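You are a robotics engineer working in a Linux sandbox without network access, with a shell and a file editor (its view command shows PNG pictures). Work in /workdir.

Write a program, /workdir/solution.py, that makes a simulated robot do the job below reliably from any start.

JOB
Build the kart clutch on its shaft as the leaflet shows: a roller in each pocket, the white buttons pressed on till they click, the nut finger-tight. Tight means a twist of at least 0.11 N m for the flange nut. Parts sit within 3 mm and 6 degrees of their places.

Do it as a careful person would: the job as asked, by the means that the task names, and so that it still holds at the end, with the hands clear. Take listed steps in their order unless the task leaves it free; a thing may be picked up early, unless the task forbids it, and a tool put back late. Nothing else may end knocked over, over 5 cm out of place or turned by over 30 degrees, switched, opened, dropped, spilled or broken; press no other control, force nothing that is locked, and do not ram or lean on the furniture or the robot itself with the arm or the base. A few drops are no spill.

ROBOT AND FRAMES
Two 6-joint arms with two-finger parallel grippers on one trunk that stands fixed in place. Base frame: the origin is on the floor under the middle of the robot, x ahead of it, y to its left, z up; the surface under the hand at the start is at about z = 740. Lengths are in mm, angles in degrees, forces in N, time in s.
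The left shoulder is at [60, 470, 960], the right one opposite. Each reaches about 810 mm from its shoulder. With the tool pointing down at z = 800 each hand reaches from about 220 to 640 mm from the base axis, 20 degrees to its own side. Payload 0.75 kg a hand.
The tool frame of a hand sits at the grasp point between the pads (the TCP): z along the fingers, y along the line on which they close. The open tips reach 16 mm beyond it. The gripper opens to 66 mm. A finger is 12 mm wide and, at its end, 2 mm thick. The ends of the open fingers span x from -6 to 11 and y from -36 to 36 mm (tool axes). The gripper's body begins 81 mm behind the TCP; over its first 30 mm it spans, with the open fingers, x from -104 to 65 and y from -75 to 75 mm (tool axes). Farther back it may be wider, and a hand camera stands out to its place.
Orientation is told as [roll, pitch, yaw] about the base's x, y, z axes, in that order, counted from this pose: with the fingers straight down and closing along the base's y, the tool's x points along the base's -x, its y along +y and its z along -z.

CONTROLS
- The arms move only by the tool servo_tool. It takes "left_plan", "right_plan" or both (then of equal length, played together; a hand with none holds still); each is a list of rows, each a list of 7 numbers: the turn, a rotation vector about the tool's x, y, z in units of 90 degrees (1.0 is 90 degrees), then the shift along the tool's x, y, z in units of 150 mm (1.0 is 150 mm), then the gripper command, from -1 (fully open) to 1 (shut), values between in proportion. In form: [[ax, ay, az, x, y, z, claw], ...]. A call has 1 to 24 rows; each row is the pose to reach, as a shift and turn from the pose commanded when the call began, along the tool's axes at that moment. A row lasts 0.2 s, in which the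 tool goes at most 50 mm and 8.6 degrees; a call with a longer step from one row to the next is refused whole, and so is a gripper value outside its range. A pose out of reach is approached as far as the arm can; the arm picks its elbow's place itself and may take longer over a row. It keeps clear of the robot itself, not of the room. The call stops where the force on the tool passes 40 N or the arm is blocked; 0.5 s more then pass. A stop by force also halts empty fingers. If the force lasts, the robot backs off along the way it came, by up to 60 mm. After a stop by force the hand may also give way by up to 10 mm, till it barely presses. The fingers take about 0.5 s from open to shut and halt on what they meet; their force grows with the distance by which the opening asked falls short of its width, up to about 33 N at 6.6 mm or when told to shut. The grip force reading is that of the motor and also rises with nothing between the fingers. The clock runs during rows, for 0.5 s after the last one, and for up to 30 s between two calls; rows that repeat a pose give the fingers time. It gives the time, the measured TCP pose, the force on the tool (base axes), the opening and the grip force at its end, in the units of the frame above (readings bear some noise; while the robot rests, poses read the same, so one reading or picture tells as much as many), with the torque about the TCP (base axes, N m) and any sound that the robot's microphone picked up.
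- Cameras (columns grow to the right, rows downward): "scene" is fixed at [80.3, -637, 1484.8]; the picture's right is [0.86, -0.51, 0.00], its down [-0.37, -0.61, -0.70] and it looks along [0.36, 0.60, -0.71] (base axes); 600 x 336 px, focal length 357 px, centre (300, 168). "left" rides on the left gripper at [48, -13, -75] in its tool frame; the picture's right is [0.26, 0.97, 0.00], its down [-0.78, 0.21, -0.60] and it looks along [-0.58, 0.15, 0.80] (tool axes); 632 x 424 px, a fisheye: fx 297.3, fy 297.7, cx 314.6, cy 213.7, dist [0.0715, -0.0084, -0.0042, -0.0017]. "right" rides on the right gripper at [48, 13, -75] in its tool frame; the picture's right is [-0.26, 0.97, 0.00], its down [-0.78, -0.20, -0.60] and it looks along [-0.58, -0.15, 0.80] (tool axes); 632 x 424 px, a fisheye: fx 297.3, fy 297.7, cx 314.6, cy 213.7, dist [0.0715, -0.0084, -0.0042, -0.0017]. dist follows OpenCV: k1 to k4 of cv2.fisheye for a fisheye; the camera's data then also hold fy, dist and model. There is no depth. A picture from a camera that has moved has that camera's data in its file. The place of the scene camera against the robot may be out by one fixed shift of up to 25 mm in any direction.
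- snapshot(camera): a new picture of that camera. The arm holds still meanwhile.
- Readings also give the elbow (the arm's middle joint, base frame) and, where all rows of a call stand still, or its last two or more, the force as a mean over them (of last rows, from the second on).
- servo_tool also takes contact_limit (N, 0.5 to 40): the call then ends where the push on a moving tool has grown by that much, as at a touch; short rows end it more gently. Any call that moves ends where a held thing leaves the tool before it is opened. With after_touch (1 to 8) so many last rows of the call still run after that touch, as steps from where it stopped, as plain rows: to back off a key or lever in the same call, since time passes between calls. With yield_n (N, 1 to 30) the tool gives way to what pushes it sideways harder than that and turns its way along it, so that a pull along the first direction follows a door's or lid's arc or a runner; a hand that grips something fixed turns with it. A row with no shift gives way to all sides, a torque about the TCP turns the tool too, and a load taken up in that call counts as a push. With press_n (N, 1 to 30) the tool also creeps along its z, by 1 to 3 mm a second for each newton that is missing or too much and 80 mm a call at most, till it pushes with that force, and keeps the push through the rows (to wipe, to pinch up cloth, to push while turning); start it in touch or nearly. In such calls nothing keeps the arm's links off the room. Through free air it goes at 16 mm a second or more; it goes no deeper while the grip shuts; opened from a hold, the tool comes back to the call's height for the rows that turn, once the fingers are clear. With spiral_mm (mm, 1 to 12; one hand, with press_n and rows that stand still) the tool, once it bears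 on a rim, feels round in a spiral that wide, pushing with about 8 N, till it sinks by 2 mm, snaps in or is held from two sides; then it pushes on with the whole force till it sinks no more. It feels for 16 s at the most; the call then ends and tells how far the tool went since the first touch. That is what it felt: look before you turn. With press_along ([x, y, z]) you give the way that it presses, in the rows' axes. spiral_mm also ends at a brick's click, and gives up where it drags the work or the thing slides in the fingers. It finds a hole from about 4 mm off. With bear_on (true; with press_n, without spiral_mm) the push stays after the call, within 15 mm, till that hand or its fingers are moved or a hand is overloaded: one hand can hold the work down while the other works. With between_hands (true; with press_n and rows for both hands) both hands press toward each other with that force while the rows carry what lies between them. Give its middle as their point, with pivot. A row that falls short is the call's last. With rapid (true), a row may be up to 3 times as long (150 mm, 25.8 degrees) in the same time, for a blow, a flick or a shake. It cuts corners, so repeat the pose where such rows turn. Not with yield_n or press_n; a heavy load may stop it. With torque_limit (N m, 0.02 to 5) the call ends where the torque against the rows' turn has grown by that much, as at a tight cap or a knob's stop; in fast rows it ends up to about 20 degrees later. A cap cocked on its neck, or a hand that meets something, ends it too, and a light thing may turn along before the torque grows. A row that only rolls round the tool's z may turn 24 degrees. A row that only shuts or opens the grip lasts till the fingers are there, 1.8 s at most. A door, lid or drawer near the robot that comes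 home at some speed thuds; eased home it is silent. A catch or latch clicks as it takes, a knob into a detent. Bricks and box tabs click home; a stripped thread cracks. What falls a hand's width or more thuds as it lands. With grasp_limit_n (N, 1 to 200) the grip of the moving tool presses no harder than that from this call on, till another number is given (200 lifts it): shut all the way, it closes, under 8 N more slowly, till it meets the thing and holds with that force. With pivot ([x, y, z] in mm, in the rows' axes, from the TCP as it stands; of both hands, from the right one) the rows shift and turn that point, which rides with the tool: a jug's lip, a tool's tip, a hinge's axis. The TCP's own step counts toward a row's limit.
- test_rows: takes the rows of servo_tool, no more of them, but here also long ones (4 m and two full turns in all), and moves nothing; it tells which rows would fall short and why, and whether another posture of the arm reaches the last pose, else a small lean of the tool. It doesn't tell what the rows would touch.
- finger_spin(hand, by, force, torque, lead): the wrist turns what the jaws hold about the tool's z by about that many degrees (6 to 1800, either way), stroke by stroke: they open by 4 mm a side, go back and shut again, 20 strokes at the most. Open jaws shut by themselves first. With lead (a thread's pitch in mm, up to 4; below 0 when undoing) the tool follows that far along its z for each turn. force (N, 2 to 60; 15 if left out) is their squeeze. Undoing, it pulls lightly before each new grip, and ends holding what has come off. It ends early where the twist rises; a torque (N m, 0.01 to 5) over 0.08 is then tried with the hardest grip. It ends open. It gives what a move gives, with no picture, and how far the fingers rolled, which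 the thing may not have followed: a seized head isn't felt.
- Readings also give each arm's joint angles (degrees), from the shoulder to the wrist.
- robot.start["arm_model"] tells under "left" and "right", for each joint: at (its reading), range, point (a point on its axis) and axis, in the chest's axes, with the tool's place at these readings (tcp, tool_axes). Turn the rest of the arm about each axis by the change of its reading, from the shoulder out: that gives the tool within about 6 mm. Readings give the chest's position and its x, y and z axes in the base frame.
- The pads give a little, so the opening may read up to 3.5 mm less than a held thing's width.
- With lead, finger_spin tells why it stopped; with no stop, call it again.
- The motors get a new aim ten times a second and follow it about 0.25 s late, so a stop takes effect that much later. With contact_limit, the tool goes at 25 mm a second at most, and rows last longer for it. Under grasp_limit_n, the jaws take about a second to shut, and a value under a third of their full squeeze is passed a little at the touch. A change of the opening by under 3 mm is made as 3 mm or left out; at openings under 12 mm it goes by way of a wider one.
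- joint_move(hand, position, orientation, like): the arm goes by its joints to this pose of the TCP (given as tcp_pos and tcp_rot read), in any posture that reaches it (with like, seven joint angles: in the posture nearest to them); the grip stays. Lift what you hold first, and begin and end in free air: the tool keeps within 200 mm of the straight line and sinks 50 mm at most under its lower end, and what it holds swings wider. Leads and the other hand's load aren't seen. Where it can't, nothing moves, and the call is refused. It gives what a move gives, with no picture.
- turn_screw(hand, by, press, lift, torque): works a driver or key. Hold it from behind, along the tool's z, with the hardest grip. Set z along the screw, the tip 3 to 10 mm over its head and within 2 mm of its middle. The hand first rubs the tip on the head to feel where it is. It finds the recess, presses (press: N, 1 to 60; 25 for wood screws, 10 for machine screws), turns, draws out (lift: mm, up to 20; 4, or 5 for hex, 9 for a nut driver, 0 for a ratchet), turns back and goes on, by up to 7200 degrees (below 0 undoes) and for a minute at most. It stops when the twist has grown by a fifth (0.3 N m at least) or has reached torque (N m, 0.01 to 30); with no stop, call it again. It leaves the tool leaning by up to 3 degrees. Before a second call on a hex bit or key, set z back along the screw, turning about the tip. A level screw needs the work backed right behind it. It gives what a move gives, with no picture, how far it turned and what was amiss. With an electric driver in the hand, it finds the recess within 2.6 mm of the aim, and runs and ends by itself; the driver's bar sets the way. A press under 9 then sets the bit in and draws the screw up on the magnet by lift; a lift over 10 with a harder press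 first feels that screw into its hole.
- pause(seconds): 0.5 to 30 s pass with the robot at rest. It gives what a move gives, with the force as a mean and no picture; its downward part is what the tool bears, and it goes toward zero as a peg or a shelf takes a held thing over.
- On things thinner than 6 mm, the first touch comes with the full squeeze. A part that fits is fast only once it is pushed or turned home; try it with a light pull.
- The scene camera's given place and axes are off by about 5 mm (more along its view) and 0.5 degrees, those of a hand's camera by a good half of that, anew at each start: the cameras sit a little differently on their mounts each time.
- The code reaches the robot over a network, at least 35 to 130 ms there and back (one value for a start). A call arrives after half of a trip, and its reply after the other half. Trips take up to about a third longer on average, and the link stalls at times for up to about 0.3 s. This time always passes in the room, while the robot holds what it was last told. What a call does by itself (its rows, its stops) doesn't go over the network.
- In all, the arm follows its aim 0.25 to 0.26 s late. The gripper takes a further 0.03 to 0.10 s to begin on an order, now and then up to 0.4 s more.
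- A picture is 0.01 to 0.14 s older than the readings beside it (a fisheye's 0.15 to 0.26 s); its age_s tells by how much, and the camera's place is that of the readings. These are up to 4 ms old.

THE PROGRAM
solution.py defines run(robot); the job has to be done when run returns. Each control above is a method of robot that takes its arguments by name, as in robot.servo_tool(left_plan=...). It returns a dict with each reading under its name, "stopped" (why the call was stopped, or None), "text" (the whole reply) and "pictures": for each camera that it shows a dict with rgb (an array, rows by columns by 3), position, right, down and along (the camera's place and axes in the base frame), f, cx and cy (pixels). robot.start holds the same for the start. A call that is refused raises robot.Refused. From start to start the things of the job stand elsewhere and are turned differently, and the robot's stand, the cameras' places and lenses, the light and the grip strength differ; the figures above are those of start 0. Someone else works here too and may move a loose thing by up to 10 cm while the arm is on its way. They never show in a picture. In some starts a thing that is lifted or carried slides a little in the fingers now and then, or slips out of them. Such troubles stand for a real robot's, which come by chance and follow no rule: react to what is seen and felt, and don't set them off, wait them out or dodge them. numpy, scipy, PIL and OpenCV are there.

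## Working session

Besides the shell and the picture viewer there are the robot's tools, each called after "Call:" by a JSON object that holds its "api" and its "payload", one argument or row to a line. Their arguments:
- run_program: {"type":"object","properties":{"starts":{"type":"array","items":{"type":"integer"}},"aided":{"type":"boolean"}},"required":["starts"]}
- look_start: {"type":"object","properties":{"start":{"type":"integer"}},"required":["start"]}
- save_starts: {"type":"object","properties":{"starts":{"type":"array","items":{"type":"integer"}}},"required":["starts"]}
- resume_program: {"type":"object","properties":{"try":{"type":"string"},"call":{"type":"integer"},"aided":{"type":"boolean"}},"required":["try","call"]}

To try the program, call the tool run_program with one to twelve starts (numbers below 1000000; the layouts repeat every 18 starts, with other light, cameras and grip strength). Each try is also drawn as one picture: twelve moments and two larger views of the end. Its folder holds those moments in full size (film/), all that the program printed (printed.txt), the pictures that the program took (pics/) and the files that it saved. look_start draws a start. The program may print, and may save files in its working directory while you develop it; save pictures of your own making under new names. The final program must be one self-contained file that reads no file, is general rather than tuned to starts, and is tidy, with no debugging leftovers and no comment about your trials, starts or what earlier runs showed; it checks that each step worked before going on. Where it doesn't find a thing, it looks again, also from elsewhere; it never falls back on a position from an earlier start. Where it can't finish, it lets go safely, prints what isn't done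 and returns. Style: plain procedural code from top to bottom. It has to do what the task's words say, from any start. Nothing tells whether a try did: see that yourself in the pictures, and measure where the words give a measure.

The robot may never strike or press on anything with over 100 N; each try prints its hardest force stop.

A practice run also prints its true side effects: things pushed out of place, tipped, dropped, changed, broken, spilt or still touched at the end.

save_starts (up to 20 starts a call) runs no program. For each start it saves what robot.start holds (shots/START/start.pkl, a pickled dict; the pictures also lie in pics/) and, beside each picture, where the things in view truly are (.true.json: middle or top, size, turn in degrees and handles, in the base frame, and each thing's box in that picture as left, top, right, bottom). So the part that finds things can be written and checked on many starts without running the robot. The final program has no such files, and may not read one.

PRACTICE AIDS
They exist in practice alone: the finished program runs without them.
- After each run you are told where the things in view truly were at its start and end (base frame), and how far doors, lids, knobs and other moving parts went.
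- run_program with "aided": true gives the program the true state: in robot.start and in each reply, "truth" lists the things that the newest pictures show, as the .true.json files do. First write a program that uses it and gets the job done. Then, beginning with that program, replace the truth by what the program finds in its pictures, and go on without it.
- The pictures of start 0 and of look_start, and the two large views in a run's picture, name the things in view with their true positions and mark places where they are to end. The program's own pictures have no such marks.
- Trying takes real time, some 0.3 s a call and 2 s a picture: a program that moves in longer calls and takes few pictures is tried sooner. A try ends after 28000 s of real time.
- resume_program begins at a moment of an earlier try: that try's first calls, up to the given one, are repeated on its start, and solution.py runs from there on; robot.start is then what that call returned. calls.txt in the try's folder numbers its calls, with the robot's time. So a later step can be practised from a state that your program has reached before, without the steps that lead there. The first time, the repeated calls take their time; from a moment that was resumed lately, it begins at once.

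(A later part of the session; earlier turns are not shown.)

```bash
cd /workdir && cat src/40_edges.py src/50_motion.py src/55_survey.py
```

```text
# ---------------------------------------------------------------- shapes of the parts
# An outline is an array of short 3D strokes: [..., n, (point, direction), xyz].

def circle(radius, z, centre=(0, 0)):
    angles = np.linspace(0, 2 * np.pi, int(12 + 1.5 * radius), endpoint=False)
    out = np.c_[np.cos(angles), np.sin(angles), 0 * angles]
    return np.stack([radius * out + [centre[0], centre[1], z], np.cross(UP, out)], 1)


def segment(a, b):
    a, b = np.array(a, float), np.array(b, float)
    count = int(np.clip(np.linalg.norm(b - a) / 2, 2, 14))
    points = a + np.outer((np.arange(count) + 0.5) / count, b - a)
    return np.stack([points, np.tile(unit(b - a), (count, 1))], 1)


def repeated(strokes, angles):
    return np.vstack([np.vstack(strokes) @ rot_z(angle).T for angle in angles])


POST_RADIUS, POCKET_RADIUS = 41.6, 34.2
POSTS, POCKETS = (30, 150, 270), range(0, 360, 60)

# A part's own z is its axis. Cones are (radius, z, radius, z) of an outer face; rims are
# (radius, z, side it is seen from); marks are further strokes on the upper side.
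SHAPES = {
    'collar': {'cones': [(8.5, 31, 8.5, 60), (22, 16.5, 22, 28.5)], 'rims': [(21.5, 29.3, 1)]},
    'spacer': {'cones': [(15.9, 0.8, 15.9, 9.2)],
               'rims': [(15.8, 9.4, 1), (9.1, 9.7, 1), (15.8, 0.6, -1), (9.1, 0.3, -1)]},
    'fixed sheave': {'cones': [(52, 0, 52, 2), (12, 20, 12, 58)], 'rims': [(52, 2, 1), (11.7, 58, 1), (9, 58, 1)]},
    'idler': {'cones': [(16.9, 0.8, 16.9, 13.2)],
              'rims': [(16.8, 13.4, 1), (12.9, 13.6, 1), (16.8, 0.6, -1), (12.9, 0.4, -1)]},
    'sliding sheave': {
        'cones': [], 'rims': [(52, 21.5, 1), (49, 21.5, 1), (16.5, 32, 1), (12.9, 32, 1)],
        'marks': np.vstack([repeated([segment((24, y, 22), (47, y, 22)) for y in (-10.4, -8.65, 8.65, 10.4)], POCKETS),
                            repeated([circle(4.75, 23.5, (POST_RADIUS, 0)), circle(2.4, 33.5, (POST_RADIUS, 0))],
                                     POSTS)])},
    'roller': {'cones': [(8.8, -6, 8.8, 6)], 'rims': [(8.8, 6, 1), (8.8, -6, -1), (5.5, 6, 1), (5.5, -6, -1)]},
    'button': {'cones': [(6.5, -10.2, 6.5, -1.3), (6.5, -1.3, 6.5, 8), (6.5, 8, 4.5, 10.5)],
               'rims': [(4.5, 10.5, 1), (6.2, -10.5, -1), (2.8, -9.5, -1)]},
    'ramp plate': {
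        'cones': [], 'rims': [(49.7, 4, 1), (14.7, 16, 1), (9.3, 16, 1)],
        'marks': repeated([segment((34, -7.5, 4), (34, 7.5, 4)), segment((34, 7.5, 4), (49, 7.5, 4)),
                           segment((34, -7.5, 4), (49, -7.5, 4))], POSTS)},
    'washer': {'cones': [(15.9, 0.6, 15.9, 4.4)], 'rims': [(15.8, 4.5, 1), (6.6, 4.7, 1)]},
    'nut': {'cones': [(12.5, 0, 12.5, 2)], 'rims': [(12.5, 2, 1), (6, 14, 1), (12.5, 0, -1), (6, 0, -1)],
            'marks': repeated([segment((9, -5.2, 14), (9, 5.2, 14))], POCKETS)}}


def outline_of(kind, eye):
    """The strokes of a part that show from an eye given in the part's own axes."""
    shape, level = SHAPES[kind], unit(at_height(eye, 0))
    strokes = [circle(radius, z) for radius, z, side in shape['rims'] if (eye[2] - z) * side > 0]
    if 'marks' in shape and eye[2] > 20:
        strokes.append(shape['marks'])
    for low_radius, low, high_radius, high in shape['cones']:
        aside = np.degrees(np.arccos(min(low_radius / np.hypot(eye[0], eye[1]), 1)))
        for side in (-1, 1):
            out = rot_z(side * aside) @ level
            strokes.append(segment(low_radius * out + low * UP, high_radius * out + high * UP))
        for radius, z, far in ((low_radius, low, eye[2] > low), (high_radius, high, eye[2] < high)):
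            ring = circle(radius, z)
            if far:
                strokes.append(ring[ring[:, 0] @ level > radius * np.cos(np.radians(aside))])
    return np.vstack(strokes)


# ---------------------------------------------------------------- fitting outlines to pictures

def posed(outline, positions, turns):
    """An outline at several poses."""
    strokes = np.einsum('nij,skj->nski', turns, outline, optimize=True)
    strokes[:, :, 0] += positions[:, None]
    return strokes


def edge_field(view, points, sigma, tinted):
    """Colour gradient products of a picture round some points, and that patch's corner; `tinted` ignores shadows."""
    pixels, size = project(view, points).reshape(-1, 2), np.array(view['clear'].shape[::-1])
    low = np.clip(pixels.min(0) - 20, 0, size - 20).astype(int)
    high = np.clip(pixels.max(0) + 20, low + 20, size).astype(int)
    patch = np.s_[low[1]:high[1], low[0]:high[0]]
    image = blur(np.sqrt(view['rgb'][patch].astype(np.float32) + 4), sigma)
    if tinted:
        wood = unit(np.sqrt(wood_colour(view) + 4)).astype(np.float32)
        image = 1.6 * (image - 0.92 * (image @ wood)[..., None] * wood)
    dx, dy = (cv2.Sobel(image, cv2.CV_32F, k, 1 - k, scale=sigma / 8) for k in (1, 0))
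    return np.dstack([(a * b).sum(2) for a, b in ((dx, dx), (dx, dy), (dy, dy))] + [view['clear'][patch]]), low


def edge_support(view, outline, positions, turns, sigma, tinted):
    """For each pose, how clearly the picture has edges along an outline, and how many strokes are in view."""
    field, corner = edge_field(view, posed(outline[::7], positions[:200], turns[:200])[:, :, 0], sigma, tinted)
    sums = []
    for batch in np.array_split(np.arange(len(positions)), 1 + len(positions) * len(outline) // 40000):
        strokes = posed(outline, positions[batch], turns[batch])
        pixels = project(view, strokes[:, :, 0])
        along = unit(project(view, strokes[:, :, 0] + 0.2 * strokes[:, :, 1]) - pixels)
        xx, xy, yy, shown = np.moveaxis(sample(field, pixels - corner), -1, 0)
        across = xx * along[..., 1] ** 2 - 2 * xy * along[..., 0] * along[..., 1] + yy * along[..., 0] ** 2
        strength = np.maximum(across, 0) / np.sqrt(xx + yy + 1e-6) * (across / (xx + yy + 1e-6))
        sums.append(np.sum([shown * strength / (strength + 0.5), shown], -1))
    return np.hstack(sums)


def fit_pose(views, kind, position, turn, shifts, twists=(), stiffness=0.0, tinted=False):
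    """Search the pose at which a part's outline lies best on the pictures' edges.

    `shifts` and `twists` are the vectors (mm, degrees) by which it may be off; `tinted` asks for its hue too.
    Gives the position, the turn and the mean support of the strokes in view.
    """
    moves = np.array([np.r_[v, 0, 0, 0] for v in shifts] + [np.r_[0, 0, 0, v] for v in twists]).reshape(-1, 6)
    outlines = [outline_of(kind, (view['eye'] - position) @ turn) for view in views]

    def poses(amounts):
        steps = amounts @ moves
        return position + steps[:, :3], Rotation.from_rotvec(steps[:, 3:], degrees=True).as_matrix() @ turn

    def support(amounts, sigma):
        positions, turns = poses(amounts)
        sums = sum(edge_support(view, outline, positions, turns, sigma, tinted)
                   for view, outline in zip(views, outlines))
        hue = np.max([likeness(view, kind, positions, turns) for view in views], axis=0) if tinted else 1
        return hue * sums[0] / np.maximum(sums[1], max(20, 0.9 * sums[1].mean()))

    chance = np.random.default_rng(0)
    amounts = chance.uniform(-1, 1, (600 * len(moves), len(moves)))
    for sigma in (2.4, 2.4, 1.5, 1.5, 0.9, 0.9, 0.9, 0.9):
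        scores = support(amounts, sigma) - stiffness * (amounts ** 2).sum(1)
        best = amounts[np.argsort(-scores)[:4 + 3 * len(moves)]]
        scatter = chance.normal(size=(40 * len(moves), len(best))) @ (best - best[0]) * (1.3 / np.sqrt(len(best)))
        scatter += chance.normal(size=scatter.shape) * 0.008 * sigma
        amounts = np.vstack([best, np.clip(best[0] + scatter, -1, 1)])
    positions, turns = poses(best[:1])
    return positions[0], turns[0], support(best[:1], 0.9)[0]


# ---------------------------------------------------------------- moving the arms
# Each joint rests short of its aim by a bias, a sag and a friction band. These are
# learnt from the readings and added to the aims.

JOINT_LOW = np.array([-150, -60, 20, -160, 16, -168])
JOINT_HIGH = np.array([150, 69, 160, 160, 122, 168])
LAG_START = np.array([[0, 0, 0.28], [0, -0.11, 0.55], [0, -0.08, 0.5],
                      [0, -0.5, 0.17], [0, -0.6, 0.17], [0, 0, 0.4]])
GIVE = np.array([0.25, 0.25, 0.18, 1.15, 1.4, 1.15])  # degrees for each N m
HELD = {'left': None, 'right': None}
HEARD = []


def take_readings(reply):
    for hand in HANDS:
        ARM[hand].update(q=read_joints(hand, reply), listed=reply[hand + '_joint angles'], width=reply[hand + '_width'],
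                         force=np.array(reply.get(hand + '_mean force', reply[hand + '_contact_force'])))
    HEARD.append(str(reply.get('heard', '')))
    return reply


def pose(hand):
    return true_tool(hand, ARM[hand]['q'])


def bearing(hand):
    """How hard the hand presses down on something, in N."""
    return ARM[hand]['force'][2] + 9.8 * LOAD[hand]


def strain(q):
    """How near joint vectors come to the joints' ends; infinite beyond them."""
    margins = np.minimum(q - JOINT_LOW, JOINT_HIGH - q) / [30, 15, 35, 30, 20, 30]
    return np.where(margins.min(-1) > 0, (np.maximum(1 - margins, 0) ** 2).sum(-1), np.inf)


def lag_terms(hand, q, ways):
    return np.c_[np.ones(6), weight_torque(hand, q), ways]


def aim_for(hand, q, ways=np.zeros(6)):
    """The aim that brings the joints to q when they arrive moving in the given ways."""
    return q + (ARM[hand]['lag'] * lag_terms(hand, q, ways)).sum(1)


def learn_lag(hand, wanted, ways):
    """Kalman step on the lag of each joint that was meant to move."""
    arm = ARM[hand]
    for k, terms in enumerate(lag_terms(hand, wanted, ways)):
        if ways[k]:
            doubt = arm['doubt'][k] + np.diag([0.08, 0, 0.03]) ** 2
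            gain = doubt @ terms / (terms @ doubt @ terms + 0.09 ** 2)
            arm['lag'][k] += gain * np.clip(wanted[k] - arm['q'][k], -0.6, 0.6)
            arm['doubt'][k] = doubt - np.outer(gain, terms @ doubt)


def reset_aim(robot, hand):
    """Give the arm an absolute aim where it stands, since a stop leaves its aim in doubt."""
    aim = aim_for(hand, ARM[hand]['q'])
    tip, tool = forward(hand, aim)
    angles = Rotation.from_matrix(tool @ TOOL_DOWN.T).as_euler('xyz', degrees=True)
    take_readings(robot.joint_move(hand=hand, position=tip.tolist(), orientation=angles.tolist(),
                                   like=list(ARM[hand]['listed'])))
    ARM[hand].update(aim=aim, astray=False)


def step_size(hand, a, b):
    """The step between two joint vectors as a share of the longest row."""
    (tip_a, tool_a), (tip_b, tool_b) = forward(hand, a), forward(hand, b)
    return max(np.linalg.norm(tip_b - tip_a) / 48, np.linalg.norm(rotvec(tool_a.T @ tool_b)) / 8.3)


def play(robot, hand, aims, **options):
    """Send joint aims as rows; tells whether they all ran as asked."""
    arm = ARM[hand]
    aims = np.clip(aims, JOINT_LOW - 5, JOINT_HIGH + 0.8)
    rows = []
    for before, aim in zip([arm['aim']] + list(aims), aims):
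        rows += list(np.linspace(before, aim, int(step_size(hand, before, aim) * 1.1) + 2)[1:])
    for batch in np.array_split(rows, -(-len(rows) // 24)):
        tip, tool = forward(hand, arm['aim'])
        plan = [[*rotvec(tool.T @ turn) / 90, *tool.T @ (place - tip) / 150, arm['claw']]
                for place, turn in (forward(hand, aim) for aim in batch)]
        reply = take_readings(robot.servo_tool(**{hand + '_plan': plan}, **options))
        arm['aim'] = batch[-1]
        if reply['stopped']:
            arm.update(aim=aim_for(hand, arm['q']), astray=True)
        short = 'out of reach' in reply['text']
        if short:
            reset_aim(robot, hand)
        if HELD[hand] and arm['width'] < 7:
            thing, HELD[hand], LOAD[hand] = HELD[hand], None, 0.0
            thing.update(position=pose(hand)[0], fitted=False, lost=True)
            raise RuntimeError('the %s slipped out of the fingers' % thing['kind'])
        if short or reply['stopped']:
            return False
    return True


def follow(robot, hand, path, pace=0.7, free=True, **options):
    """Move smoothly through joint readings; `free` says that nothing should be touched on the way."""
    path = np.array([ARM[hand]['q']] + list(path))
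    lengths = np.cumsum([0] + [step_size(hand, a, b) + np.abs(b - a).max() / 30 + 1e-6
                               for a, b in zip(path, path[1:])])
    ramp = np.arange(1.0, int(lengths[-1] / pace) + 5)
    speeds = np.minimum(1, np.minimum(ramp / 3, ramp[::-1] / 4))
    marks = lengths[-1] * np.cumsum(speeds) / speeds.sum()
    wanted = np.array([np.interp(marks, lengths, joint) for joint in path.T]).T
    steps = np.diff(wanted, axis=0, prepend=path[:1])
    ways = np.sign(steps) * (np.abs(steps) > 1e-4)
    aims = [aim_for(hand, q, way) for q, way in zip(wanted, ways)]
    done = play(robot, hand, aims + aims[-1:] * 5, **options)
    if free and not done:
        raise RuntimeError('the %s arm was held up on its way' % hand)
    if done and np.isfinite(strain(path[-1])) and bearing(hand) < 8:
        learn_lag(hand, path[-1], ways[-1] if free else ways[-1] * [0, -1 < bearing(hand) < 3, 0, 0, 0, 0])
    return done


def bear_down(robot, hand, point, q, force):
    """Aim so that a point of the tool, resting at these joint readings, pushes straight down."""
    slopes = jacobian(hand, q + ARM[hand]['offset'])
    levers = np.degrees(slopes[2]) + np.cross(slopes[3:].T, true_tool(hand, q)[1] @ point)[:, 2]
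    bends = -force * levers / 1000 * GIVE
    aim = aim_for(hand, q, np.clip(bends / 0.3, -1, 1)) + bends
    return play(robot, hand, np.linspace(ARM[hand]['aim'], aim, 4)[[1, 2, 3, 3, 3, 3]])


def rest(robot, hand, rows=2):
    """Let the joints sit in the middle of their friction."""
    return play(robot, hand, [aim_for(hand, ARM[hand]['q'])] * rows)


def nudged(hand, q, point, shift, twist=0.0, joints=(1, 3, 4, 5)):
    """Joint readings that shift a point of the tool and twist it about the vertical, by these joints."""
    joints, q = list(joints), q.copy()
    tip, start = true_tool(hand, q)
    goal = tip + start @ point + shift
    weights = np.array([1, 1, 1 if 1 in joints else 0.02, 1])
    for _ in range(3):
        tip, tool = true_tool(hand, q)
        slopes = jacobian(hand, q + ARM[hand]['offset'])
        slopes[:3] += np.radians(np.cross(slopes[3:].T, tool @ point).T)
        slopes = slopes[[0, 1, 2, 5]][:, joints] * weights[:, None]
        error = np.r_[goal - tip - tool @ point, twist - rotvec(tool @ start.T)[2]] * weights
        q[joints] += np.linalg.solve(slopes.T @ slopes + 0.01 * np.eye(len(joints)), slopes.T @ error)
    return q


def set_grip(robot, hand, width):
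    """Open the fingers to a width, or shut them with 0."""
    ARM[hand]['claw'] = float(np.clip(1 - width / 33, -1, 1))
    rest(robot, hand, 5)
    return ARM[hand]['width']


def wake_arms(robot):
    take_readings(robot.start)
    for hand in HANDS:
        learn_lens(hand, robot.start)
        spread = np.abs(LAG_START) * 0.25 + [0.1, 0, 0]
        ARM[hand].update(claw=-1.0, lag=LAG_START.copy(), doubt=np.array([np.diag(s ** 2) for s in spread]))
    for hand in HANDS:
        reset_aim(robot, hand)


# ---------------------------------------------------------------- looking round

SURVEY = np.array([[27, 41, 46, 21, 86, -109], [2, 23, 72, -21, 84, -89], [8, 28, 70, -17, 118, -12],
                   [0, 32, 60, 14, 118, 21], [18, 32, 62, 18, 117, 2], [35, 38, 47, 17, 77, 90],
                   [45, 32, 66, -10, 62, 40], [11, -7, 112, 17, 89, 7]], float)
PARKED = np.array([0.0, -10, 100, 0, 90, 0])


def sided(hand, q):
    """The right arm's joint vector mirrored for the left."""
    return q * MIRROR if hand == 'left' else q


PARK = {hand: sided(hand, PARKED) for hand in HANDS}


def look(robot, hand):
    rest(robot, hand)
    picture = robot.snapshot(camera=hand)['pictures'][hand]
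    view = locate({'hand': hand, 'q': ARM[hand]['q'], 'width': ARM[hand]['width'], 'rgb': picture['rgb']})
    view['clear'] = clear_of_fingers(view)
    return view


def survey(robot, swing=0):
    """Pictures of the whole bench from both hands, the arms swung by this angle."""
    views = []
    for hand in HANDS:
        ARM[hand]['claw'] = -1.0
        follow(robot, hand, [PARK[hand]])
    for hand in HANDS:
        for q in SURVEY + [swing, 0, 0, 0, 0, 0]:
            follow(robot, hand, [sided(hand, q)])
            views.append(look(robot, hand))
        follow(robot, hand, [PARK[hand]])
    return views


def masked(view, points):
    """The picture without what these points enclose."""
    hidden = np.zeros_like(view['clear'])
    cv2.fillConvexPoly(hidden, cv2.convexHull(project(view, points).round().astype(np.int32)), 1)
    return dict({key: view[key] for key in ('hand', 'rgb', 'eye', 'axes')},
                clear=view['clear'] * (1 - cv2.dilate(hidden, disc(3))))
```

```bash
cd /workdir && cat src/60_find.py
```

```text
# ---------------------------------------------------------------- finding the parts
# A tint is a colour's lightness, redness and yellowness against the bench's wood.

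LEVEL = np.eye(3)[:2]

# count, radius and height as it stands, lowest and highest tint, and the ring that has this tint
KINDS = {
    'ramp plate': (1, 50, 16, (-2, -2, -3), (2, -0.15, -0.6), (16, 46)),
    'sliding sheave': (1, 52, 34, (-1.2, -0.32, -0.62), (1, -0.05, -0.2), (14, 49)),
    'fixed sheave': (1, 52, 58, (-1.2, -0.2, 0.12), (1, 0.13, 2), (14, 49)),
    'roller': (6, 9, 13, (-2, -3, -0.45), (1, -0.28, 2), (0, 7)),
    'idler': (1, 17, 14, (-2, 0.13, 0.05), (1, 2, 2), (12, 17)),
    'spacer': (1, 16, 10, (-3, -0.3, -0.7), (-0.3, 0.04, -0.05), (9, 15.5)),
    'washer': (1, 16, 5, (-0.35, -0.3, -0.62), (1, 0, -0.14), (7.5, 15)),
    'nut': (1, 12.5, 14, (-2, -0.15, 0.14), (1, 0.15, 2), (5, 12)),
    'button': (3, 6.5, 21, (-0.05, -0.3, -0.62), (1, 0, -0.13), (0, 7))}
ROLLING = ('roller', 'button')
# The tilts of its axis at which a part can come to rest, the usual one first.
TILTS = {'spacer': (0, 90), 'idler': (0, 90), 'roller': (90, 0), 'button': (90, 0, 180), 'nut': (0, 106, 180)}
ROBOT_FRONT, RACK_HEIGHT = 175, 8
JIG_TINT, JIG_SIZE, JIG_HEIGHT = ((-1.3, 0.0, -0.6), (0.1, 0.5, -0.08)), np.array([128, 148]), 16
BOLT = np.array([55, 65])
THINGS = []
WORK = {'mistaken': [], 'rests': [], 'failed': []}


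def wood_colour(view):
    """The wood's colour in a picture, judged by its hue in this camera's other pictures."""
    if 'wood' not in view:
        top, seen = top_view(view, level_grid((200, -600), (680, 560), TABLE, 4.0), 0.3)
        colours = top[seen] if seen.sum() > 100 else view['rgb'][view['clear'] > 0].astype(np.float32)
        known = ARM[view['hand']].get('wood', np.median(colours, axis=0))
        tints = tint_of(colours, known)
        alike = (np.abs(tints) < [0.6, 0.08, 0.14]).all(1)
        view['wood'] = np.median(colours[alike], axis=0) if alike.sum() > 100 else known
    return view['wood']


def tint_of(colours, wood):
    logs = np.log(colours + 10) - np.log(wood + 10)
    return logs @ np.array([[2, 2, 2], [6, -6, 0], [3, 3, -6]], np.float32).T / 6


def tint_map(views, grid):
    """Median tint of a level grid over several pictures, and where any of them shows it."""
    layers = np.full((len(views),) + grid.shape, np.nan, np.float32)
    for layer, view in zip(layers, views):
        top, seen = top_view(view, grid, 0.4)
        layer[seen] = tint_of(top[seen], wood_colour(view))
    layers.sort(axis=0)
    count = np.isfinite(layers[..., :1]).sum(0, keepdims=True)
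    tints = np.nan_to_num(sum(np.take_along_axis(layers, k, 0)[0] for k in ((count - 1) // 2, count // 2)) / 2)
    seen = count[0, ..., 0] > 0
    wood = ((np.abs(tints) < [0.45, 0.09, 0.18]).all(2) & seen).astype(np.float32)
    size = (int(130 / (grid[1, 0, 0] - grid[0, 0, 0])),) * 2
    drift = cv2.blur(tints * wood[..., None], size) / (cv2.blur(wood, size)[..., None] + 0.03)
    return (tints - drift) * seen[..., None], seen


def within(tints, low, high):
    """How surely each tint lies between two others (0 to 1)."""
    margin = np.minimum(tints - np.float32(low), np.float32(high) - tints) / np.float32([0.2, 0.07, 0.1])
    return np.clip(0.5 + margin.min(-1), 0, 1)


def blob_scores(tints, grid, kind, inner, outer):
    """How much each place of a map looks like the middle of a ring with a part's tint."""
    step = grid[1, 0, 0] - grid[0, 0, 0]
    span = np.arange(-int((outer + 14) / step), int((outer + 14) / step) + 1) * step
    radii = np.hypot(span[:, None], span)
    body, around = (radii >= inner) & (radii <= outer), (radii > outer + 6) & (radii < outer + 14)
    kernel = (body / body.sum() - around / around.sum()).astype(np.float32)
    return cv2.filter2D(within(tints, *KINDS[kind][3:5]), -1, kernel)


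def lying(yaw):
    """Axes of a part that lies with its own axis pointing to this azimuth."""
    return rot_z(yaw) @ rot_y(90)


def is_lying(turn):
    return abs(turn[2, 2]) < 0.7


def tilt_of(turn):
    return np.degrees(np.arccos(np.clip(turn[2, 2], -1, 1)))


def tumbled(thing):
    """Whether a part on the bench rests in another way than the usual one."""
    return not thing['fitted'] and abs(tilt_of(thing['turn']) - TILTS.get(thing['kind'], [0])[0]) > 45


def foot_of(kind):
    return {'roller': -6.5, 'button': -10.5}.get(kind, 0.0)


def hull_of(kind):
    radius, height = KINDS[kind][1:3]
    rings = (radius, 0), (radius / 2, 0), (9 if kind == 'nut' else min(radius, 17), height)
    return np.vstack([circle(ring, foot_of(kind) + z)[:, 0] for ring, z in rings])


def middle_of(thing):
    return thing['position'] + thing['turn'][:, 2] * (foot_of(thing['kind']) + KINDS[thing['kind']][2] / 2)


def top_of(thing):
    return thing['position'][2] + (hull_of(thing['kind']) @ thing['turn'][2]).max()


def rest_pose(kind, place, turn):
    """The pose of a part with this turn that touches the level of a place, its middle over that place."""
    middle = turn[:, 2] * (foot_of(kind) + KINDS[kind][2] / 2)
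    return place - at_height(middle, (hull_of(kind) @ turn[2]).min()), turn


def nearest_views(views, point, count):
    """The pictures that show a point from nearest."""
    showing = [view for view in views if sample(view['clear'], project(view, point)[None, None])[0, 0]]
    return sorted(showing, key=lambda view: np.linalg.norm(view['eye'] - point))[:count]


def hole_depth(view, position, turn):
    """How much darker the middle of a button's nearer end is than the ring round it; None if no end shows."""
    facing = unit(view['eye'] - position) @ turn[:, 2]
    span = np.linspace(-2, 2, 9)
    spots = lattice(span, span, [10.5 * np.sign(facing)])[:, None] + np.vstack([circle(1, 0), circle(4.3, 0)])[:, 0]
    pixels = project(view, position + spots @ turn.T)
    if abs(facing) < 0.4 or sample(view['clear'], pixels, cv2.INTER_NEAREST).mean() < 0.7:
        return None
    grey = np.log(sample(view['rgb'].astype(np.float32), pixels).mean(2) + 10)
    return (np.sort(grey[:, 13:])[:, 2] - grey[:, :13].mean(1)).max()


def likeness(view, kind, positions, turns):
    """How much of a part has the part's hue in a picture (0 to 1), at one or many poses."""
    _, radius, height, low, high, (inner, outer) = KINDS[kind]
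    if kind in ROLLING and is_lying(turns.reshape(-1, 3, 3)[0]):
        spots = np.tile(circle(3, radius * 0.8)[::2, 0], (4, 1))
        spots = spots + np.linspace(4 - height / 2, height / 2 - 4, 4).repeat(8)[:, None] * turns[..., None, :, 2]
    else:
        top = {'fixed sheave': 6, 'sliding sheave': 18, 'ramp plate': 4, 'nut': 8, 'roller': 4, 'button': 0}
        ring = 7.3 if kind == 'roller' else (inner + outer) / 2
        spots = circle(ring, top.get(kind, height))[:, 0] @ turns.swapaxes(-1, -2)
    pixels = project(view, positions[..., None, :] + spots)
    shown = sample(view['clear'], pixels, cv2.INTER_NEAREST)
    tints = tint_of(sample(view['rgb'], pixels).astype(np.float32), wood_colour(view))
    return (shown * within(tints, (-9,) + low[1:], (9,) + high[1:])).sum(-1) / np.maximum(shown.sum(-1), 4)


def postures(kind, place, stray):
    """The poses in which a part may rest at a place; a stray one may have tumbled."""
    floors = [TABLE + JIG_HEIGHT * (np.abs(place - WORK['axis'])[:2] < JIG_SIZE / 2).all()]
    if kind == 'roller':
        racked = any(gap(place, rest_place) < 15 for rest_place in WORK['rests'])
        floors = [floors[0], floors[0] + RACK_HEIGHT][racked and not stray:]
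    yaws = (0, 90) if kind == 'roller' else (0, 90, 180, 270)
    return [rest_pose(kind, at_height(place, floor), rot_z(yaw) @ rot_y(tilt)) for floor in floors
            for tilt in TILTS.get(kind, [0])[:3 if stray else 1] for yaw in (yaws if tilt % 180 else [0])]


def twists_for(kind, turn, angle):
    """The turn about the vertical that a picture can tell for a part."""
    return [angle * UP] if is_lying(turn) or 'marks' in SHAPES[kind] else []


def size_up(views, kind, place, stray):
    """Fit a part that was spotted near a place."""
    views = nearest_views(views, place, 4)
    doubt = 14 if kind == 'sliding sheave' else 7
    fits = [fit_pose(views, kind, position, turn, doubt * LEVEL, twists_for(kind, turn, 60), tinted=kind in ROLLING)
            for position, turn in postures(kind, place, stray) if views]
    position, turn, support = max(fits, key=lambda fit: fit[2], default=(place, np.eye(3), 0))
    return {'kind': kind, 'position': position, 'turn': turn, 'support': support,
            'fitted': False, 'lost': False, 'stray': stray}


def spot(views, scores, grid, kind, count, stray):
    """The likeliest parts of a kind at the peaks of a map of scores."""
    found = []
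    for _ in range(count + 3):
        if scores.max() < 0.22:
            break
        place = grid.reshape(-1, 3)[scores.argmax()]
        thing = size_up(views, kind, place, stray)
        doubts = sum(gap(place, other) < 15 for other in WORK['mistaken'])
        thing['score'] = scores.max() * thing['support'] * 0.6 ** doubts
        dbg('   spot', kind, thing['position'], tilt_of(thing['turn']), scores.max(), thing['support'])
        found += [thing] if outside(middle_of(thing), THINGS + found, 2) else []
        scores[np.linalg.norm(grid - place, axis=2) < 2 * KINDS[kind][1] + 6] = 0
    return [thing for thing in sorted(found, key=lambda thing: -thing['score'])[:count] if thing['score'] > 0.24]


def outside(places, things, margin=4):
    """Which of some places none of these things covers."""
    free = np.ones(places.shape[:-1], bool)
    for thing in things:
        free &= np.linalg.norm((places - middle_of(thing))[..., :2], axis=-1) > KINDS[thing['kind']][1] + margin
    return free


def find_jig(views, tints, grid):
    """Find the shaft, and mark the leaflet and what else stands behind the jig."""
    step = grid[1, 0, 0] - grid[0, 0, 0]
    scores = cv2.blur(within(tints, *JIG_TINT), tuple((JIG_SIZE[::-1] / step).astype(int).tolist()))
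    place = at_height(grid.reshape(-1, 3)[scores.argmax()], TABLE)
    views = nearest_views(views, place + 30 * UP, 6)
    WORK['axis'], _, support = fit_pose(views, 'collar', place, np.eye(3), 14 * LEVEL)
    paper = ((tints[..., 2] < -0.13) & (grid[..., 0] > place[0] + 80)).astype(np.uint8)
    _, labels, boxes, _ = cv2.connectedComponentsWithStats(cv2.morphologyEx(paper, cv2.MORPH_OPEN, disc(3 / step)))
    WORK['leaflet'] = np.zeros(grid.shape[:2], np.uint8)
    for label, (left, _, wide, _, _) in enumerate(boxes):
        if label and 200 < wide * step < 800 and left > 0:
            points = np.argwhere(labels == label)[:, ::-1]
            behind = np.c_[points[:, 0], np.full(len(points), len(grid))]
            cv2.fillConvexPoly(WORK['leaflet'], cv2.convexHull(np.vstack([points, behind])), 1)
    return scores.max() > 0.45 and support > 0.25


def find_bench(views):
    """Find the jig and the part of the bench on which things may lie; tells whether that worked."""
    for hand in HANDS:
        ARM[hand]['wood'] = np.median([wood_colour(view) for view in views if view['hand'] == hand], axis=0)
    grid = level_grid(BENCH_LOW, BENCH_HIGH, TABLE + 8, MAP_STEP)
    tints, seen = tint_map(views, grid)
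    if not find_jig(views, tints, grid):
        return False
    wood = ((np.abs(tints) < [0.6, 0.1, 0.18]).all(2) & seen).astype(np.uint8)
    _, labels, boxes, _ = cv2.connectedComponentsWithStats(cv2.morphologyEx(wood, cv2.MORPH_OPEN, disc(6)))
    left, _, wide, _, _ = boxes[1 + boxes[1:, 4].argmax()]
    bench = (WORK['leaflet'] == 0) & (grid[..., 0] > ROBOT_FRONT + 24)
    bench[:, :left + 4] = bench[:, left + wide - 4:] = False
    offsets = np.abs(grid - WORK['axis'])[..., :2]
    WORK['free'] = bench & (offsets > JIG_SIZE / 2).any(2)
    WORK['open'] = bench & (np.linalg.norm(offsets, axis=2) > 34) & (np.linalg.norm(offsets - BOLT, axis=2) > 14)
    return True


def find_parts(views, near=None, stray=False):
    """Add to THINGS those missing parts that the pictures show; stray ones may lie anyhow, also on the jig."""
    grid = level_grid(BENCH_LOW, BENCH_HIGH, TABLE + 8, MAP_STEP)
    low, high = (tint_map(views, grid + z * UP)[0] for z in (0, 12))
    area = WORK['open' if stray else 'free'] & (near is None or np.linalg.norm((grid - near)[..., :2], axis=2) < 190)
    for kind in KINDS:
        missing = KINDS[kind][0] - sum(thing['kind'] == kind for thing in THINGS)
        if missing > 0:
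            scores = blob_scores(high if kind == 'roller' else low, grid, kind, *KINDS[kind][5])
            if stray and kind in TILTS:
                scores = np.maximum(scores, 0.9 * blob_scores(low if kind == 'roller' else high, grid, kind, 0, 7))
            THINGS.extend(spot(views, scores * (area & outside(grid, THINGS)), grid, kind, missing, stray))
    racked = [thing['position'] for thing in loose('roller') if abs(thing['position'][2] - TABLE - RACK_HEIGHT - 9) < 1]
    if len(racked) > 2:
        WORK['rests'] += [place for place in racked if all(gap(place, known) > 8 for known in WORK['rests'])]


def loose(kind):
    return [thing for thing in THINGS if thing['kind'] == kind and not thing['fitted'] and not thing['lost']]


def fitted(kind):
    return [thing for thing in THINGS if thing['kind'] == kind and thing['fitted']]
```

```bash
cd /workdir && cat src/65_plan.py
```

```text
# ---------------------------------------------------------------- room for the hand

# The large parts as stacks of discs: (radius, top).
DISCS = {'fixed sheave': [(52, 6), (30, 12), (12, 58)], 'sliding sheave': [(52, 20), (16.5, 32)],
         'ramp plate': [(50, 4), (15, 16)]}
SHAFT_TOP = 126.0


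def raise_disc(heights, centre, radius, top):
    mask = np.zeros(heights.shape, np.uint8)
    cell = (np.asarray(centre[:2]) - BENCH_LOW) / MAP_STEP * 8
    cv2.circle(mask, (int(cell[1]), int(cell[0])), int(radius / MAP_STEP * 8), 1, -1, shift=3)
    np.maximum(heights, np.float32(top) * mask, out=heights)


def map_ground():
    """Heights of what stays put: bench, robot, leaflet, jig and shaft."""
    grid = level_grid(BENCH_LOW, BENCH_HIGH, TABLE, MAP_STEP)
    depth = cv2.distanceTransform(WORK['leaflet'], cv2.DIST_L2, 3) * MAP_STEP
    heights = np.minimum(TABLE + (10 + 2 * depth) * (depth > 0), TABLE + 270).astype(np.float32)
    heights[(np.abs(grid - WORK['axis'])[..., :2] <= JIG_SIZE / 2).all(2)] = TABLE + JIG_HEIGHT
    for bolt in lattice((-BOLT[0], BOLT[0]), (-BOLT[1], BOLT[1]), (0,)):
        raise_disc(heights, WORK['axis'] + bolt, 8, TABLE + 22)
    heights[grid[..., 0] < ROBOT_FRONT] = TABLE + 95
    sides = grid[WORK['free'], 1]
    heights[(grid[..., 1] < sides.min() - 50) | (grid[..., 1] > sides.max() + 50)] = TABLE + 200
    raise_disc(heights, WORK['axis'], 22, TABLE + 30)
    raise_disc(heights, WORK['axis'], 8.5, TABLE + 112)
    raise_disc(heights, WORK['axis'], 6, TABLE + SHAFT_TOP)
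    WORK['ground'] = heights


def on_shaft(thing):
    return thing['kind'] in STAGES and gap(thing['position'], WORK['axis']) < 20


def post_places(sheave, z):
    return [sheave['position'] + sheave['turn'] @ (POST_RADIUS * heading(angle) + z * UP) for angle in POSTS]


def height_maps(without=None, built=False):
    """How high things stand over the bench: closely for the fingers, widely for the rest of the hand."""
    heights = WORK['ground'].copy()
    if built:
        raise_disc(heights, WORK['axis'], 56, TABLE + 118)
    for place in [(a + b) / 2 for a in WORK['rests'] for b in WORK['rests'] if gap(a, b) < 110]:
        raise_disc(heights, place, 26, TABLE + 12)
    for thing in THINGS:
        kind, position = thing['kind'], thing['position']
        if kind == 'sliding sheave' and all(thing is not held for held in HELD.values()):
            for post in post_places(thing, 33.5):
                raise_disc(heights, post, 2.5, post[2])
        if thing is without or thing['lost']:
            continue
        for radius, top in DISCS.get(kind, []):
            raise_disc(heights, position, radius, position[2] + top)
        if kind not in DISCS:
            long = kind == 'button' and is_lying(thing['turn'])
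            raise_disc(heights, middle_of(thing), KINDS[kind][1] + 4 * long, top_of(thing) + 4 * long)
    return heights, cv2.dilate(heights, disc(5))


def room_under(heights, points):
    """The least height of each set of points over a height map."""
    cells = np.clip(((points[..., :2] - BENCH_LOW) / MAP_STEP + 0.5).astype(int), 0, np.array(heights.shape) - 1)
    return (points[..., 2] - heights[cells[..., 0], cells[..., 1]]).min(-1)


def both_fingers(width):
    return np.vstack([finger_points(width, side) for side in (-1, 1)])


def pose_costs(hand, positions, turns, widths, rise, maps):
    """How awkward tool poses are, entered from `rise` above; infinite where they can't be taken."""
    costs = 2 * (1 + turns[:, 2, 2] + sum(strain(rough_joints(hand, positions + h * UP, turns)) for h in (0, rise)))
    able = np.isfinite(costs)
    room = room_under(maps[1], positions[able, None] + HAND_BODY @ turns[able].transpose(0, 2, 1))
    costs[able] += np.where(room > 5, np.maximum((22 - room) / 17, 0) ** 2, np.inf)
    able = np.isfinite(costs)
    fingers = both_fingers(0) + widths[able, None, None] * (both_fingers(1) - both_fingers(0))
    points = positions[able, None] + fingers @ turns[able].transpose(0, 2, 1)
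    costs[able] += np.where(room_under(maps[0], points) > -1.5, 0, np.inf) + 0.4 * (room_under(maps[1], points) < -1.5)
    costs[able] += 2 * ((points[..., 0] < ROBOT_FRONT + 14) & (points[..., 2] > TABLE + 38)).any(1)
    sight_line = np.linspace(FINGER_TIP, mount(hand)[0], 9)[2:6] @ turns[able].transpose(0, 2, 1)
    costs[able] += 1.5 * (room_under(maps[1], positions[able, None] + sight_line) < 13 - rise)
    for tried_hand, position, turn in WORK['failed']:
        alike = (np.linalg.norm(positions - position, axis=1) < 20) & ((turns * turn).sum((1, 2)) > 2.9)
        costs += 1.5 * alike * (tried_hand == hand)
    return costs


# ---------------------------------------------------------------- choosing grips
# A grip is the tool's place and axes in the part's own axes, the width between the pads, and a risk.

# width between the pads, and how high over the part's foot the finger tips end
UPRIGHT_GRIP = {'spacer': (32, 2), 'fixed sheave': (24, 34), 'idler': (34, 3), 'sliding sheave': (33, 23.5),
                'ramp plate': (29.5, 5.5), 'washer': (32, 0), 'nut': (18, 6)}
LEANS = (-35, -25, -10, 0, 10, 20, 28, 35, 40, 45, 50)
SLACK = 7.0


def grip_at(thing, point, facing, lean, width, risk=0.0, tilt=0.0):
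    """The grip whose fingers' lowest corner is level with a point and whose pads close over it."""
    turn = rot(tilt * heading(facing)) @ tool_turn(facing, lean)
    aside = 5 * np.clip(lean / 55, -1, 1)
    lift = (5 - abs(aside)) * abs(np.sin(np.radians(lean))) + (width + SLACK) / 2 * abs(np.sin(np.radians(tilt)))
    aside -= FINGER_TIP[0] * (thing['kind'] == 'nut')
    position = point + lift * UP - turn @ (FINGER_TIP + [aside, 0, 0])
    return {'place': (position - thing['position']) @ thing['turn'], 'turn': thing['turn'].T @ turn,
            'width': width, 'risk': risk}


def final_grips(thing):
    """The grips on a part, as it lies, that serve to fit it."""
    kind, middle, axis = thing['kind'], thing['position'], thing['turn'][:, 2]
    if kind == 'roller':
        return [grip_at(thing, middle - 1.5 * UP, azimuth(axis) + turn, lean, 13) for turn in (90, 270) for lean in LEANS]
    if kind == 'button':
        return [grip_at(thing, middle + 3 * axis - 5 * UP, azimuth(-axis), lean, 13) for lean in LEANS if lean > 30]
    (width, height), yaw = UPRIGHT_GRIP[kind], azimuth(thing['turn'][:, 0])
    turns, most = (range(30, 360, 60), 20) if kind == 'nut' else (range(0, 360, 15), 90)
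    return [grip_at(thing, middle + height * UP, yaw + turn, lean, width)
            for turn in turns for lean in LEANS if abs(lean) <= most]


def other_grips(thing):
    """Further grips, good enough to carry a part to a better place."""
    kind, middle, axis = thing['kind'], thing['position'], thing['turn'][:, 2]
    if kind == 'nut':
        return [grip_at(thing, middle + 5 * UP, azimuth(thing['turn'][:, 0]) + turn, lean,
                        *((18, 0.7) if turn % 60 == 30 else (21, 1.5))) for turn in range(0, 360, 10) for lean in LEANS]
    if kind == 'button':
        return [grip_at(thing, middle + shift * axis - 5 * UP, azimuth(axis) + turn, lean,
                        round(np.abs(heading(turn)) @ [13, 21, 0]),
                        0.7 + abs(heading(2 * turn)[1]) + abs(shift) / 6 + abs(tilt) / 12, tilt)
                for turn in range(0, 360, 10) for lean in LEANS for tilt in (-12, 0, 12)
                for shift in ((-5, 0, 5) if abs(wrap(turn, 180)) <= 30 else (0,))]
    return []


def tool_for(grip, position, turn):
    """The tool's pose when a part in this grip has that pose."""
    return position + turn @ grip['place'], turn @ grip['turn']


def grip_costs(grips, poses, rise, maps):
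    """Costs by hand, pose of the part and grip."""
    positions, turns = (np.array(values) for values in zip(*poses))
    places = positions[:, None] + np.array([grip['place'] for grip in grips]) @ turns.transpose(0, 2, 1)
    tools = turns[:, None] @ np.array([grip['turn'] for grip in grips])
    widths = np.tile([grip['width'] + SLACK for grip in grips], len(poses))
    batches = np.array_split(np.arange(len(widths)), 1 + len(widths) // 1500)
    costs = [pose_costs(hand, places.reshape(-1, 3)[batch], tools.reshape(-1, 3, 3)[batch], widths[batch], rise, maps)
             for hand in HANDS for batch in batches]
    return np.hstack(costs).reshape(2, len(poses), len(grips))


def twist_costs(grips, poses, angle, maps):
    """Costs by hand, pose and grip of turning a part by an angle about the vertical."""
    return np.max([grip_costs(grips, [(position, rot_z(part) @ turn) for position, turn in poses], 0, maps)
                   for part in np.linspace(0, angle, abs(angle) // 15 + 1)], axis=0)


def seat_costs(thing, grips, seats, maps):
    rise = 25 if thing['kind'] in ROLLING else TABLE + SHAFT_TOP + 12 - seats[0][0][2]
    costs = grip_costs(grips, seats, rise, maps)
    if thing['kind'] == 'nut':
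        costs += twist_costs(grips, seats, -60, maps) + [25 * (1 + grip['turn'][2, 2]) for grip in grips]
    return costs


def resting(thing, place=(0, 0), yaw=0):
    """The part as it would rest on the bench at a place, in the usual way."""
    turn = rot_z(yaw) @ rot_y(TILTS.get(thing['kind'], [0])[0])
    return dict(thing, position=rest_pose(thing['kind'], at_height(place, TABLE), turn)[0], turn=turn)


def free_places(thing, maps):
    """Places of the bench with room to put a part down and take it again."""
    bare = (maps[0] <= TABLE) & WORK['free']
    room = cv2.distanceTransform(bare.astype(np.uint8), cv2.DIST_L2, 3) * MAP_STEP
    places = level_grid(BENCH_LOW, BENCH_HIGH, TABLE, MAP_STEP)[::20, ::20]
    wanted = max(KINDS[thing['kind']][1] + 18, 42)
    return places[(room[::20, ::20] > wanted) & (places[..., 0] > 250) & (places[..., 0] < 560)
                  & (np.abs(places[..., 1]) < 380)]


def taking_costs(thing, grips, maps):
    return grip_costs(grips, [(thing['position'], thing['turn'])], 25, maps) + [grip['risk'] for grip in grips]


def best_plan(costs, grips, goals, move):
    hand, goal, grip = np.unravel_index(costs.argmin(), costs.shape)
    return {'cost': costs.min(), 'hand': HANDS[hand], 'grip': grips[grip], 'goal': goals[goal], 'move': move}


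def plan_direct(thing, seats):
    """The cheapest way to bring a part straight to one of its seats."""
    maps, grips = height_maps(thing), final_grips(thing)
    return best_plan(taking_costs(thing, grips, maps) + seat_costs(thing, grips, seats, maps), grips, seats, 'fit')


def bench_stops(thing, turn, maps):
    """Poses in which a part could be put down on the bench, tilted as in this turn."""
    poses = [rest_pose(thing['kind'], np.zeros(3), rot_z(yaw) @ turn) for yaw in range(0, 360, 30)]
    places = list(free_places(thing, maps)) or [at_height(thing['position'], TABLE)]
    return [(place + position, stop_turn) for place in places for position, stop_turn in poses]


def plan_detour(thing, seats):
    """The cheapest way to bring a part to a place on the bench from which it can go to a seat."""
    maps, later, grips = height_maps(thing), height_maps(thing, built=True), final_grips(thing) + other_grips(thing)
    take = taking_costs(thing, grips, maps)
    best = np.argsort(take.min((0, 1)))[:40]
    grips, take = [grips[k] for k in best], take[..., best]
    stops = bench_stops(thing, resting(thing)['turn'], maps)
    again = final_grips(resting(thing))
    again = again[::1 if len(again) < 50 else 5]
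    onward = grip_costs(again, stops, 25, later) + seat_costs(thing, again, seats, maps).min(1, keepdims=True)
    costs = 0.6 * (take + grip_costs(grips, stops, 25, maps)) + onward.min((0, 2))[:, None] + 1.5
    return best_plan(costs, grips, stops, 'shift')


def plan_tipping(thing, wanted):
    """The cheapest way to tip a part toward a wanted tilt and put it down again."""
    kind, turn, maps = thing['kind'], thing['turn'], height_maps(thing)
    facings = azimuth(turn[:, 2]) + np.array([0, 180]) if is_lying(turn) else range(0, 360, 30)
    grips = [grip_at(thing, middle_of(thing) - 3 * UP, facing, lean, 2 * KINDS[kind][1], 0.5)
             for facing in facings for lean in range(-45, 56, 10)]
    take, plans = taking_costs(thing, grips, maps), []
    for k in np.argsort(take.min((0, 1)))[:80]:
        for angle in (-90, -70, -56, 56, 70, 90):
            tipped = turn @ rot(angle * grips[k]['turn'][:, 1])
            if abs(tilt_of(tipped) - wanted) < abs(tilt_of(turn) - wanted) - 45:
                stops = bench_stops(thing, tipped, maps)
                costs = take[..., k, None] + grip_costs(grips[k:k + 1], stops, 25, maps) + (90 - abs(angle)) / 25
                plans.append(best_plan(costs, grips[k:k + 1], stops, 'shift'))
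    return min(plans, key=lambda plan: plan['cost'])


def plan_drag(thing):
    """The best way to draw a part under the finger tips to where it can be gripped."""
    position, turn, maps = thing['position'], thing['turn'], height_maps(thing)
    top, axis = at_height(middle_of(thing), top_of(thing) + 0.8), turn[:, 2] * is_lying(turn)
    askew = 18 if axis.any() else 90
    draws = np.random.default_rng(0).uniform([-6, -askew, -35, -14], [6, askew, 55, 14], (8000, 4))
    grips = [grip_at(thing, top + shift * axis, azimuth(axis) + off + 180 * (k % 2), lean, 0,
                     abs(off) / askew + abs(tilt) / 12, tilt) for k, (shift, off, lean, tilt) in enumerate(draws)]
    close = maps[0], cv2.dilate(maps[0], disc(3))
    costs = taking_costs(thing, grips, close)
    best = np.argsort(costs.min((0, 1)))[:20]
    grips, body = [grips[k] for k in best], position + 0.8 * hull_of(thing['kind']) @ turn.T
    pulls = np.array([length * heading(angle) for length in (30, 55) for angle in range(0, 360, 20)])
    swept = (body + np.linspace(0.2, 1, 9)[:, None, None, None] * pulls[:, None]).swapaxes(0, 1)
    goals = [(position + pull, turn) for pull in pulls]
    onward = grip_costs(final_grips(thing) + other_grips(thing)[::3], goals, 25, maps).min((0, 2))
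    onward = np.minimum(onward, 20) + np.where(room_under(maps[0], swept).min(1) > -2, 0, np.inf)
    return best_plan(costs[..., best] + grip_costs(grips, goals, 25, close) + onward[:, None], grips, goals, 'drag')


def plan_move(thing, seats, detour=False):
    """The next move for a part: straight to a seat, to a better place, or back onto its usual side."""
    if tumbled(thing):
        plan = plan_tipping(thing, TILTS[thing['kind']][0])
    else:
        plan = plan_detour(thing, seats) if detour else plan_direct(thing, seats)
        if plan['move'] == 'fit' and plan['cost'] >= 3:
            plan = min(plan, plan_detour(thing, seats), key=lambda plan: plan['cost'])
    return plan if np.isfinite(plan['cost']) or on_shaft(thing) else plan_drag(thing)


def in_shadow(thing):
    """Whether the finished clutch would make a part much harder to take."""
    grips = final_grips(thing) + other_grips(thing)
    now, later = (taking_costs(thing, grips, height_maps(thing, built)).min() for built in (False, True))
    return later > now + 1 or np.isinf(later)
```

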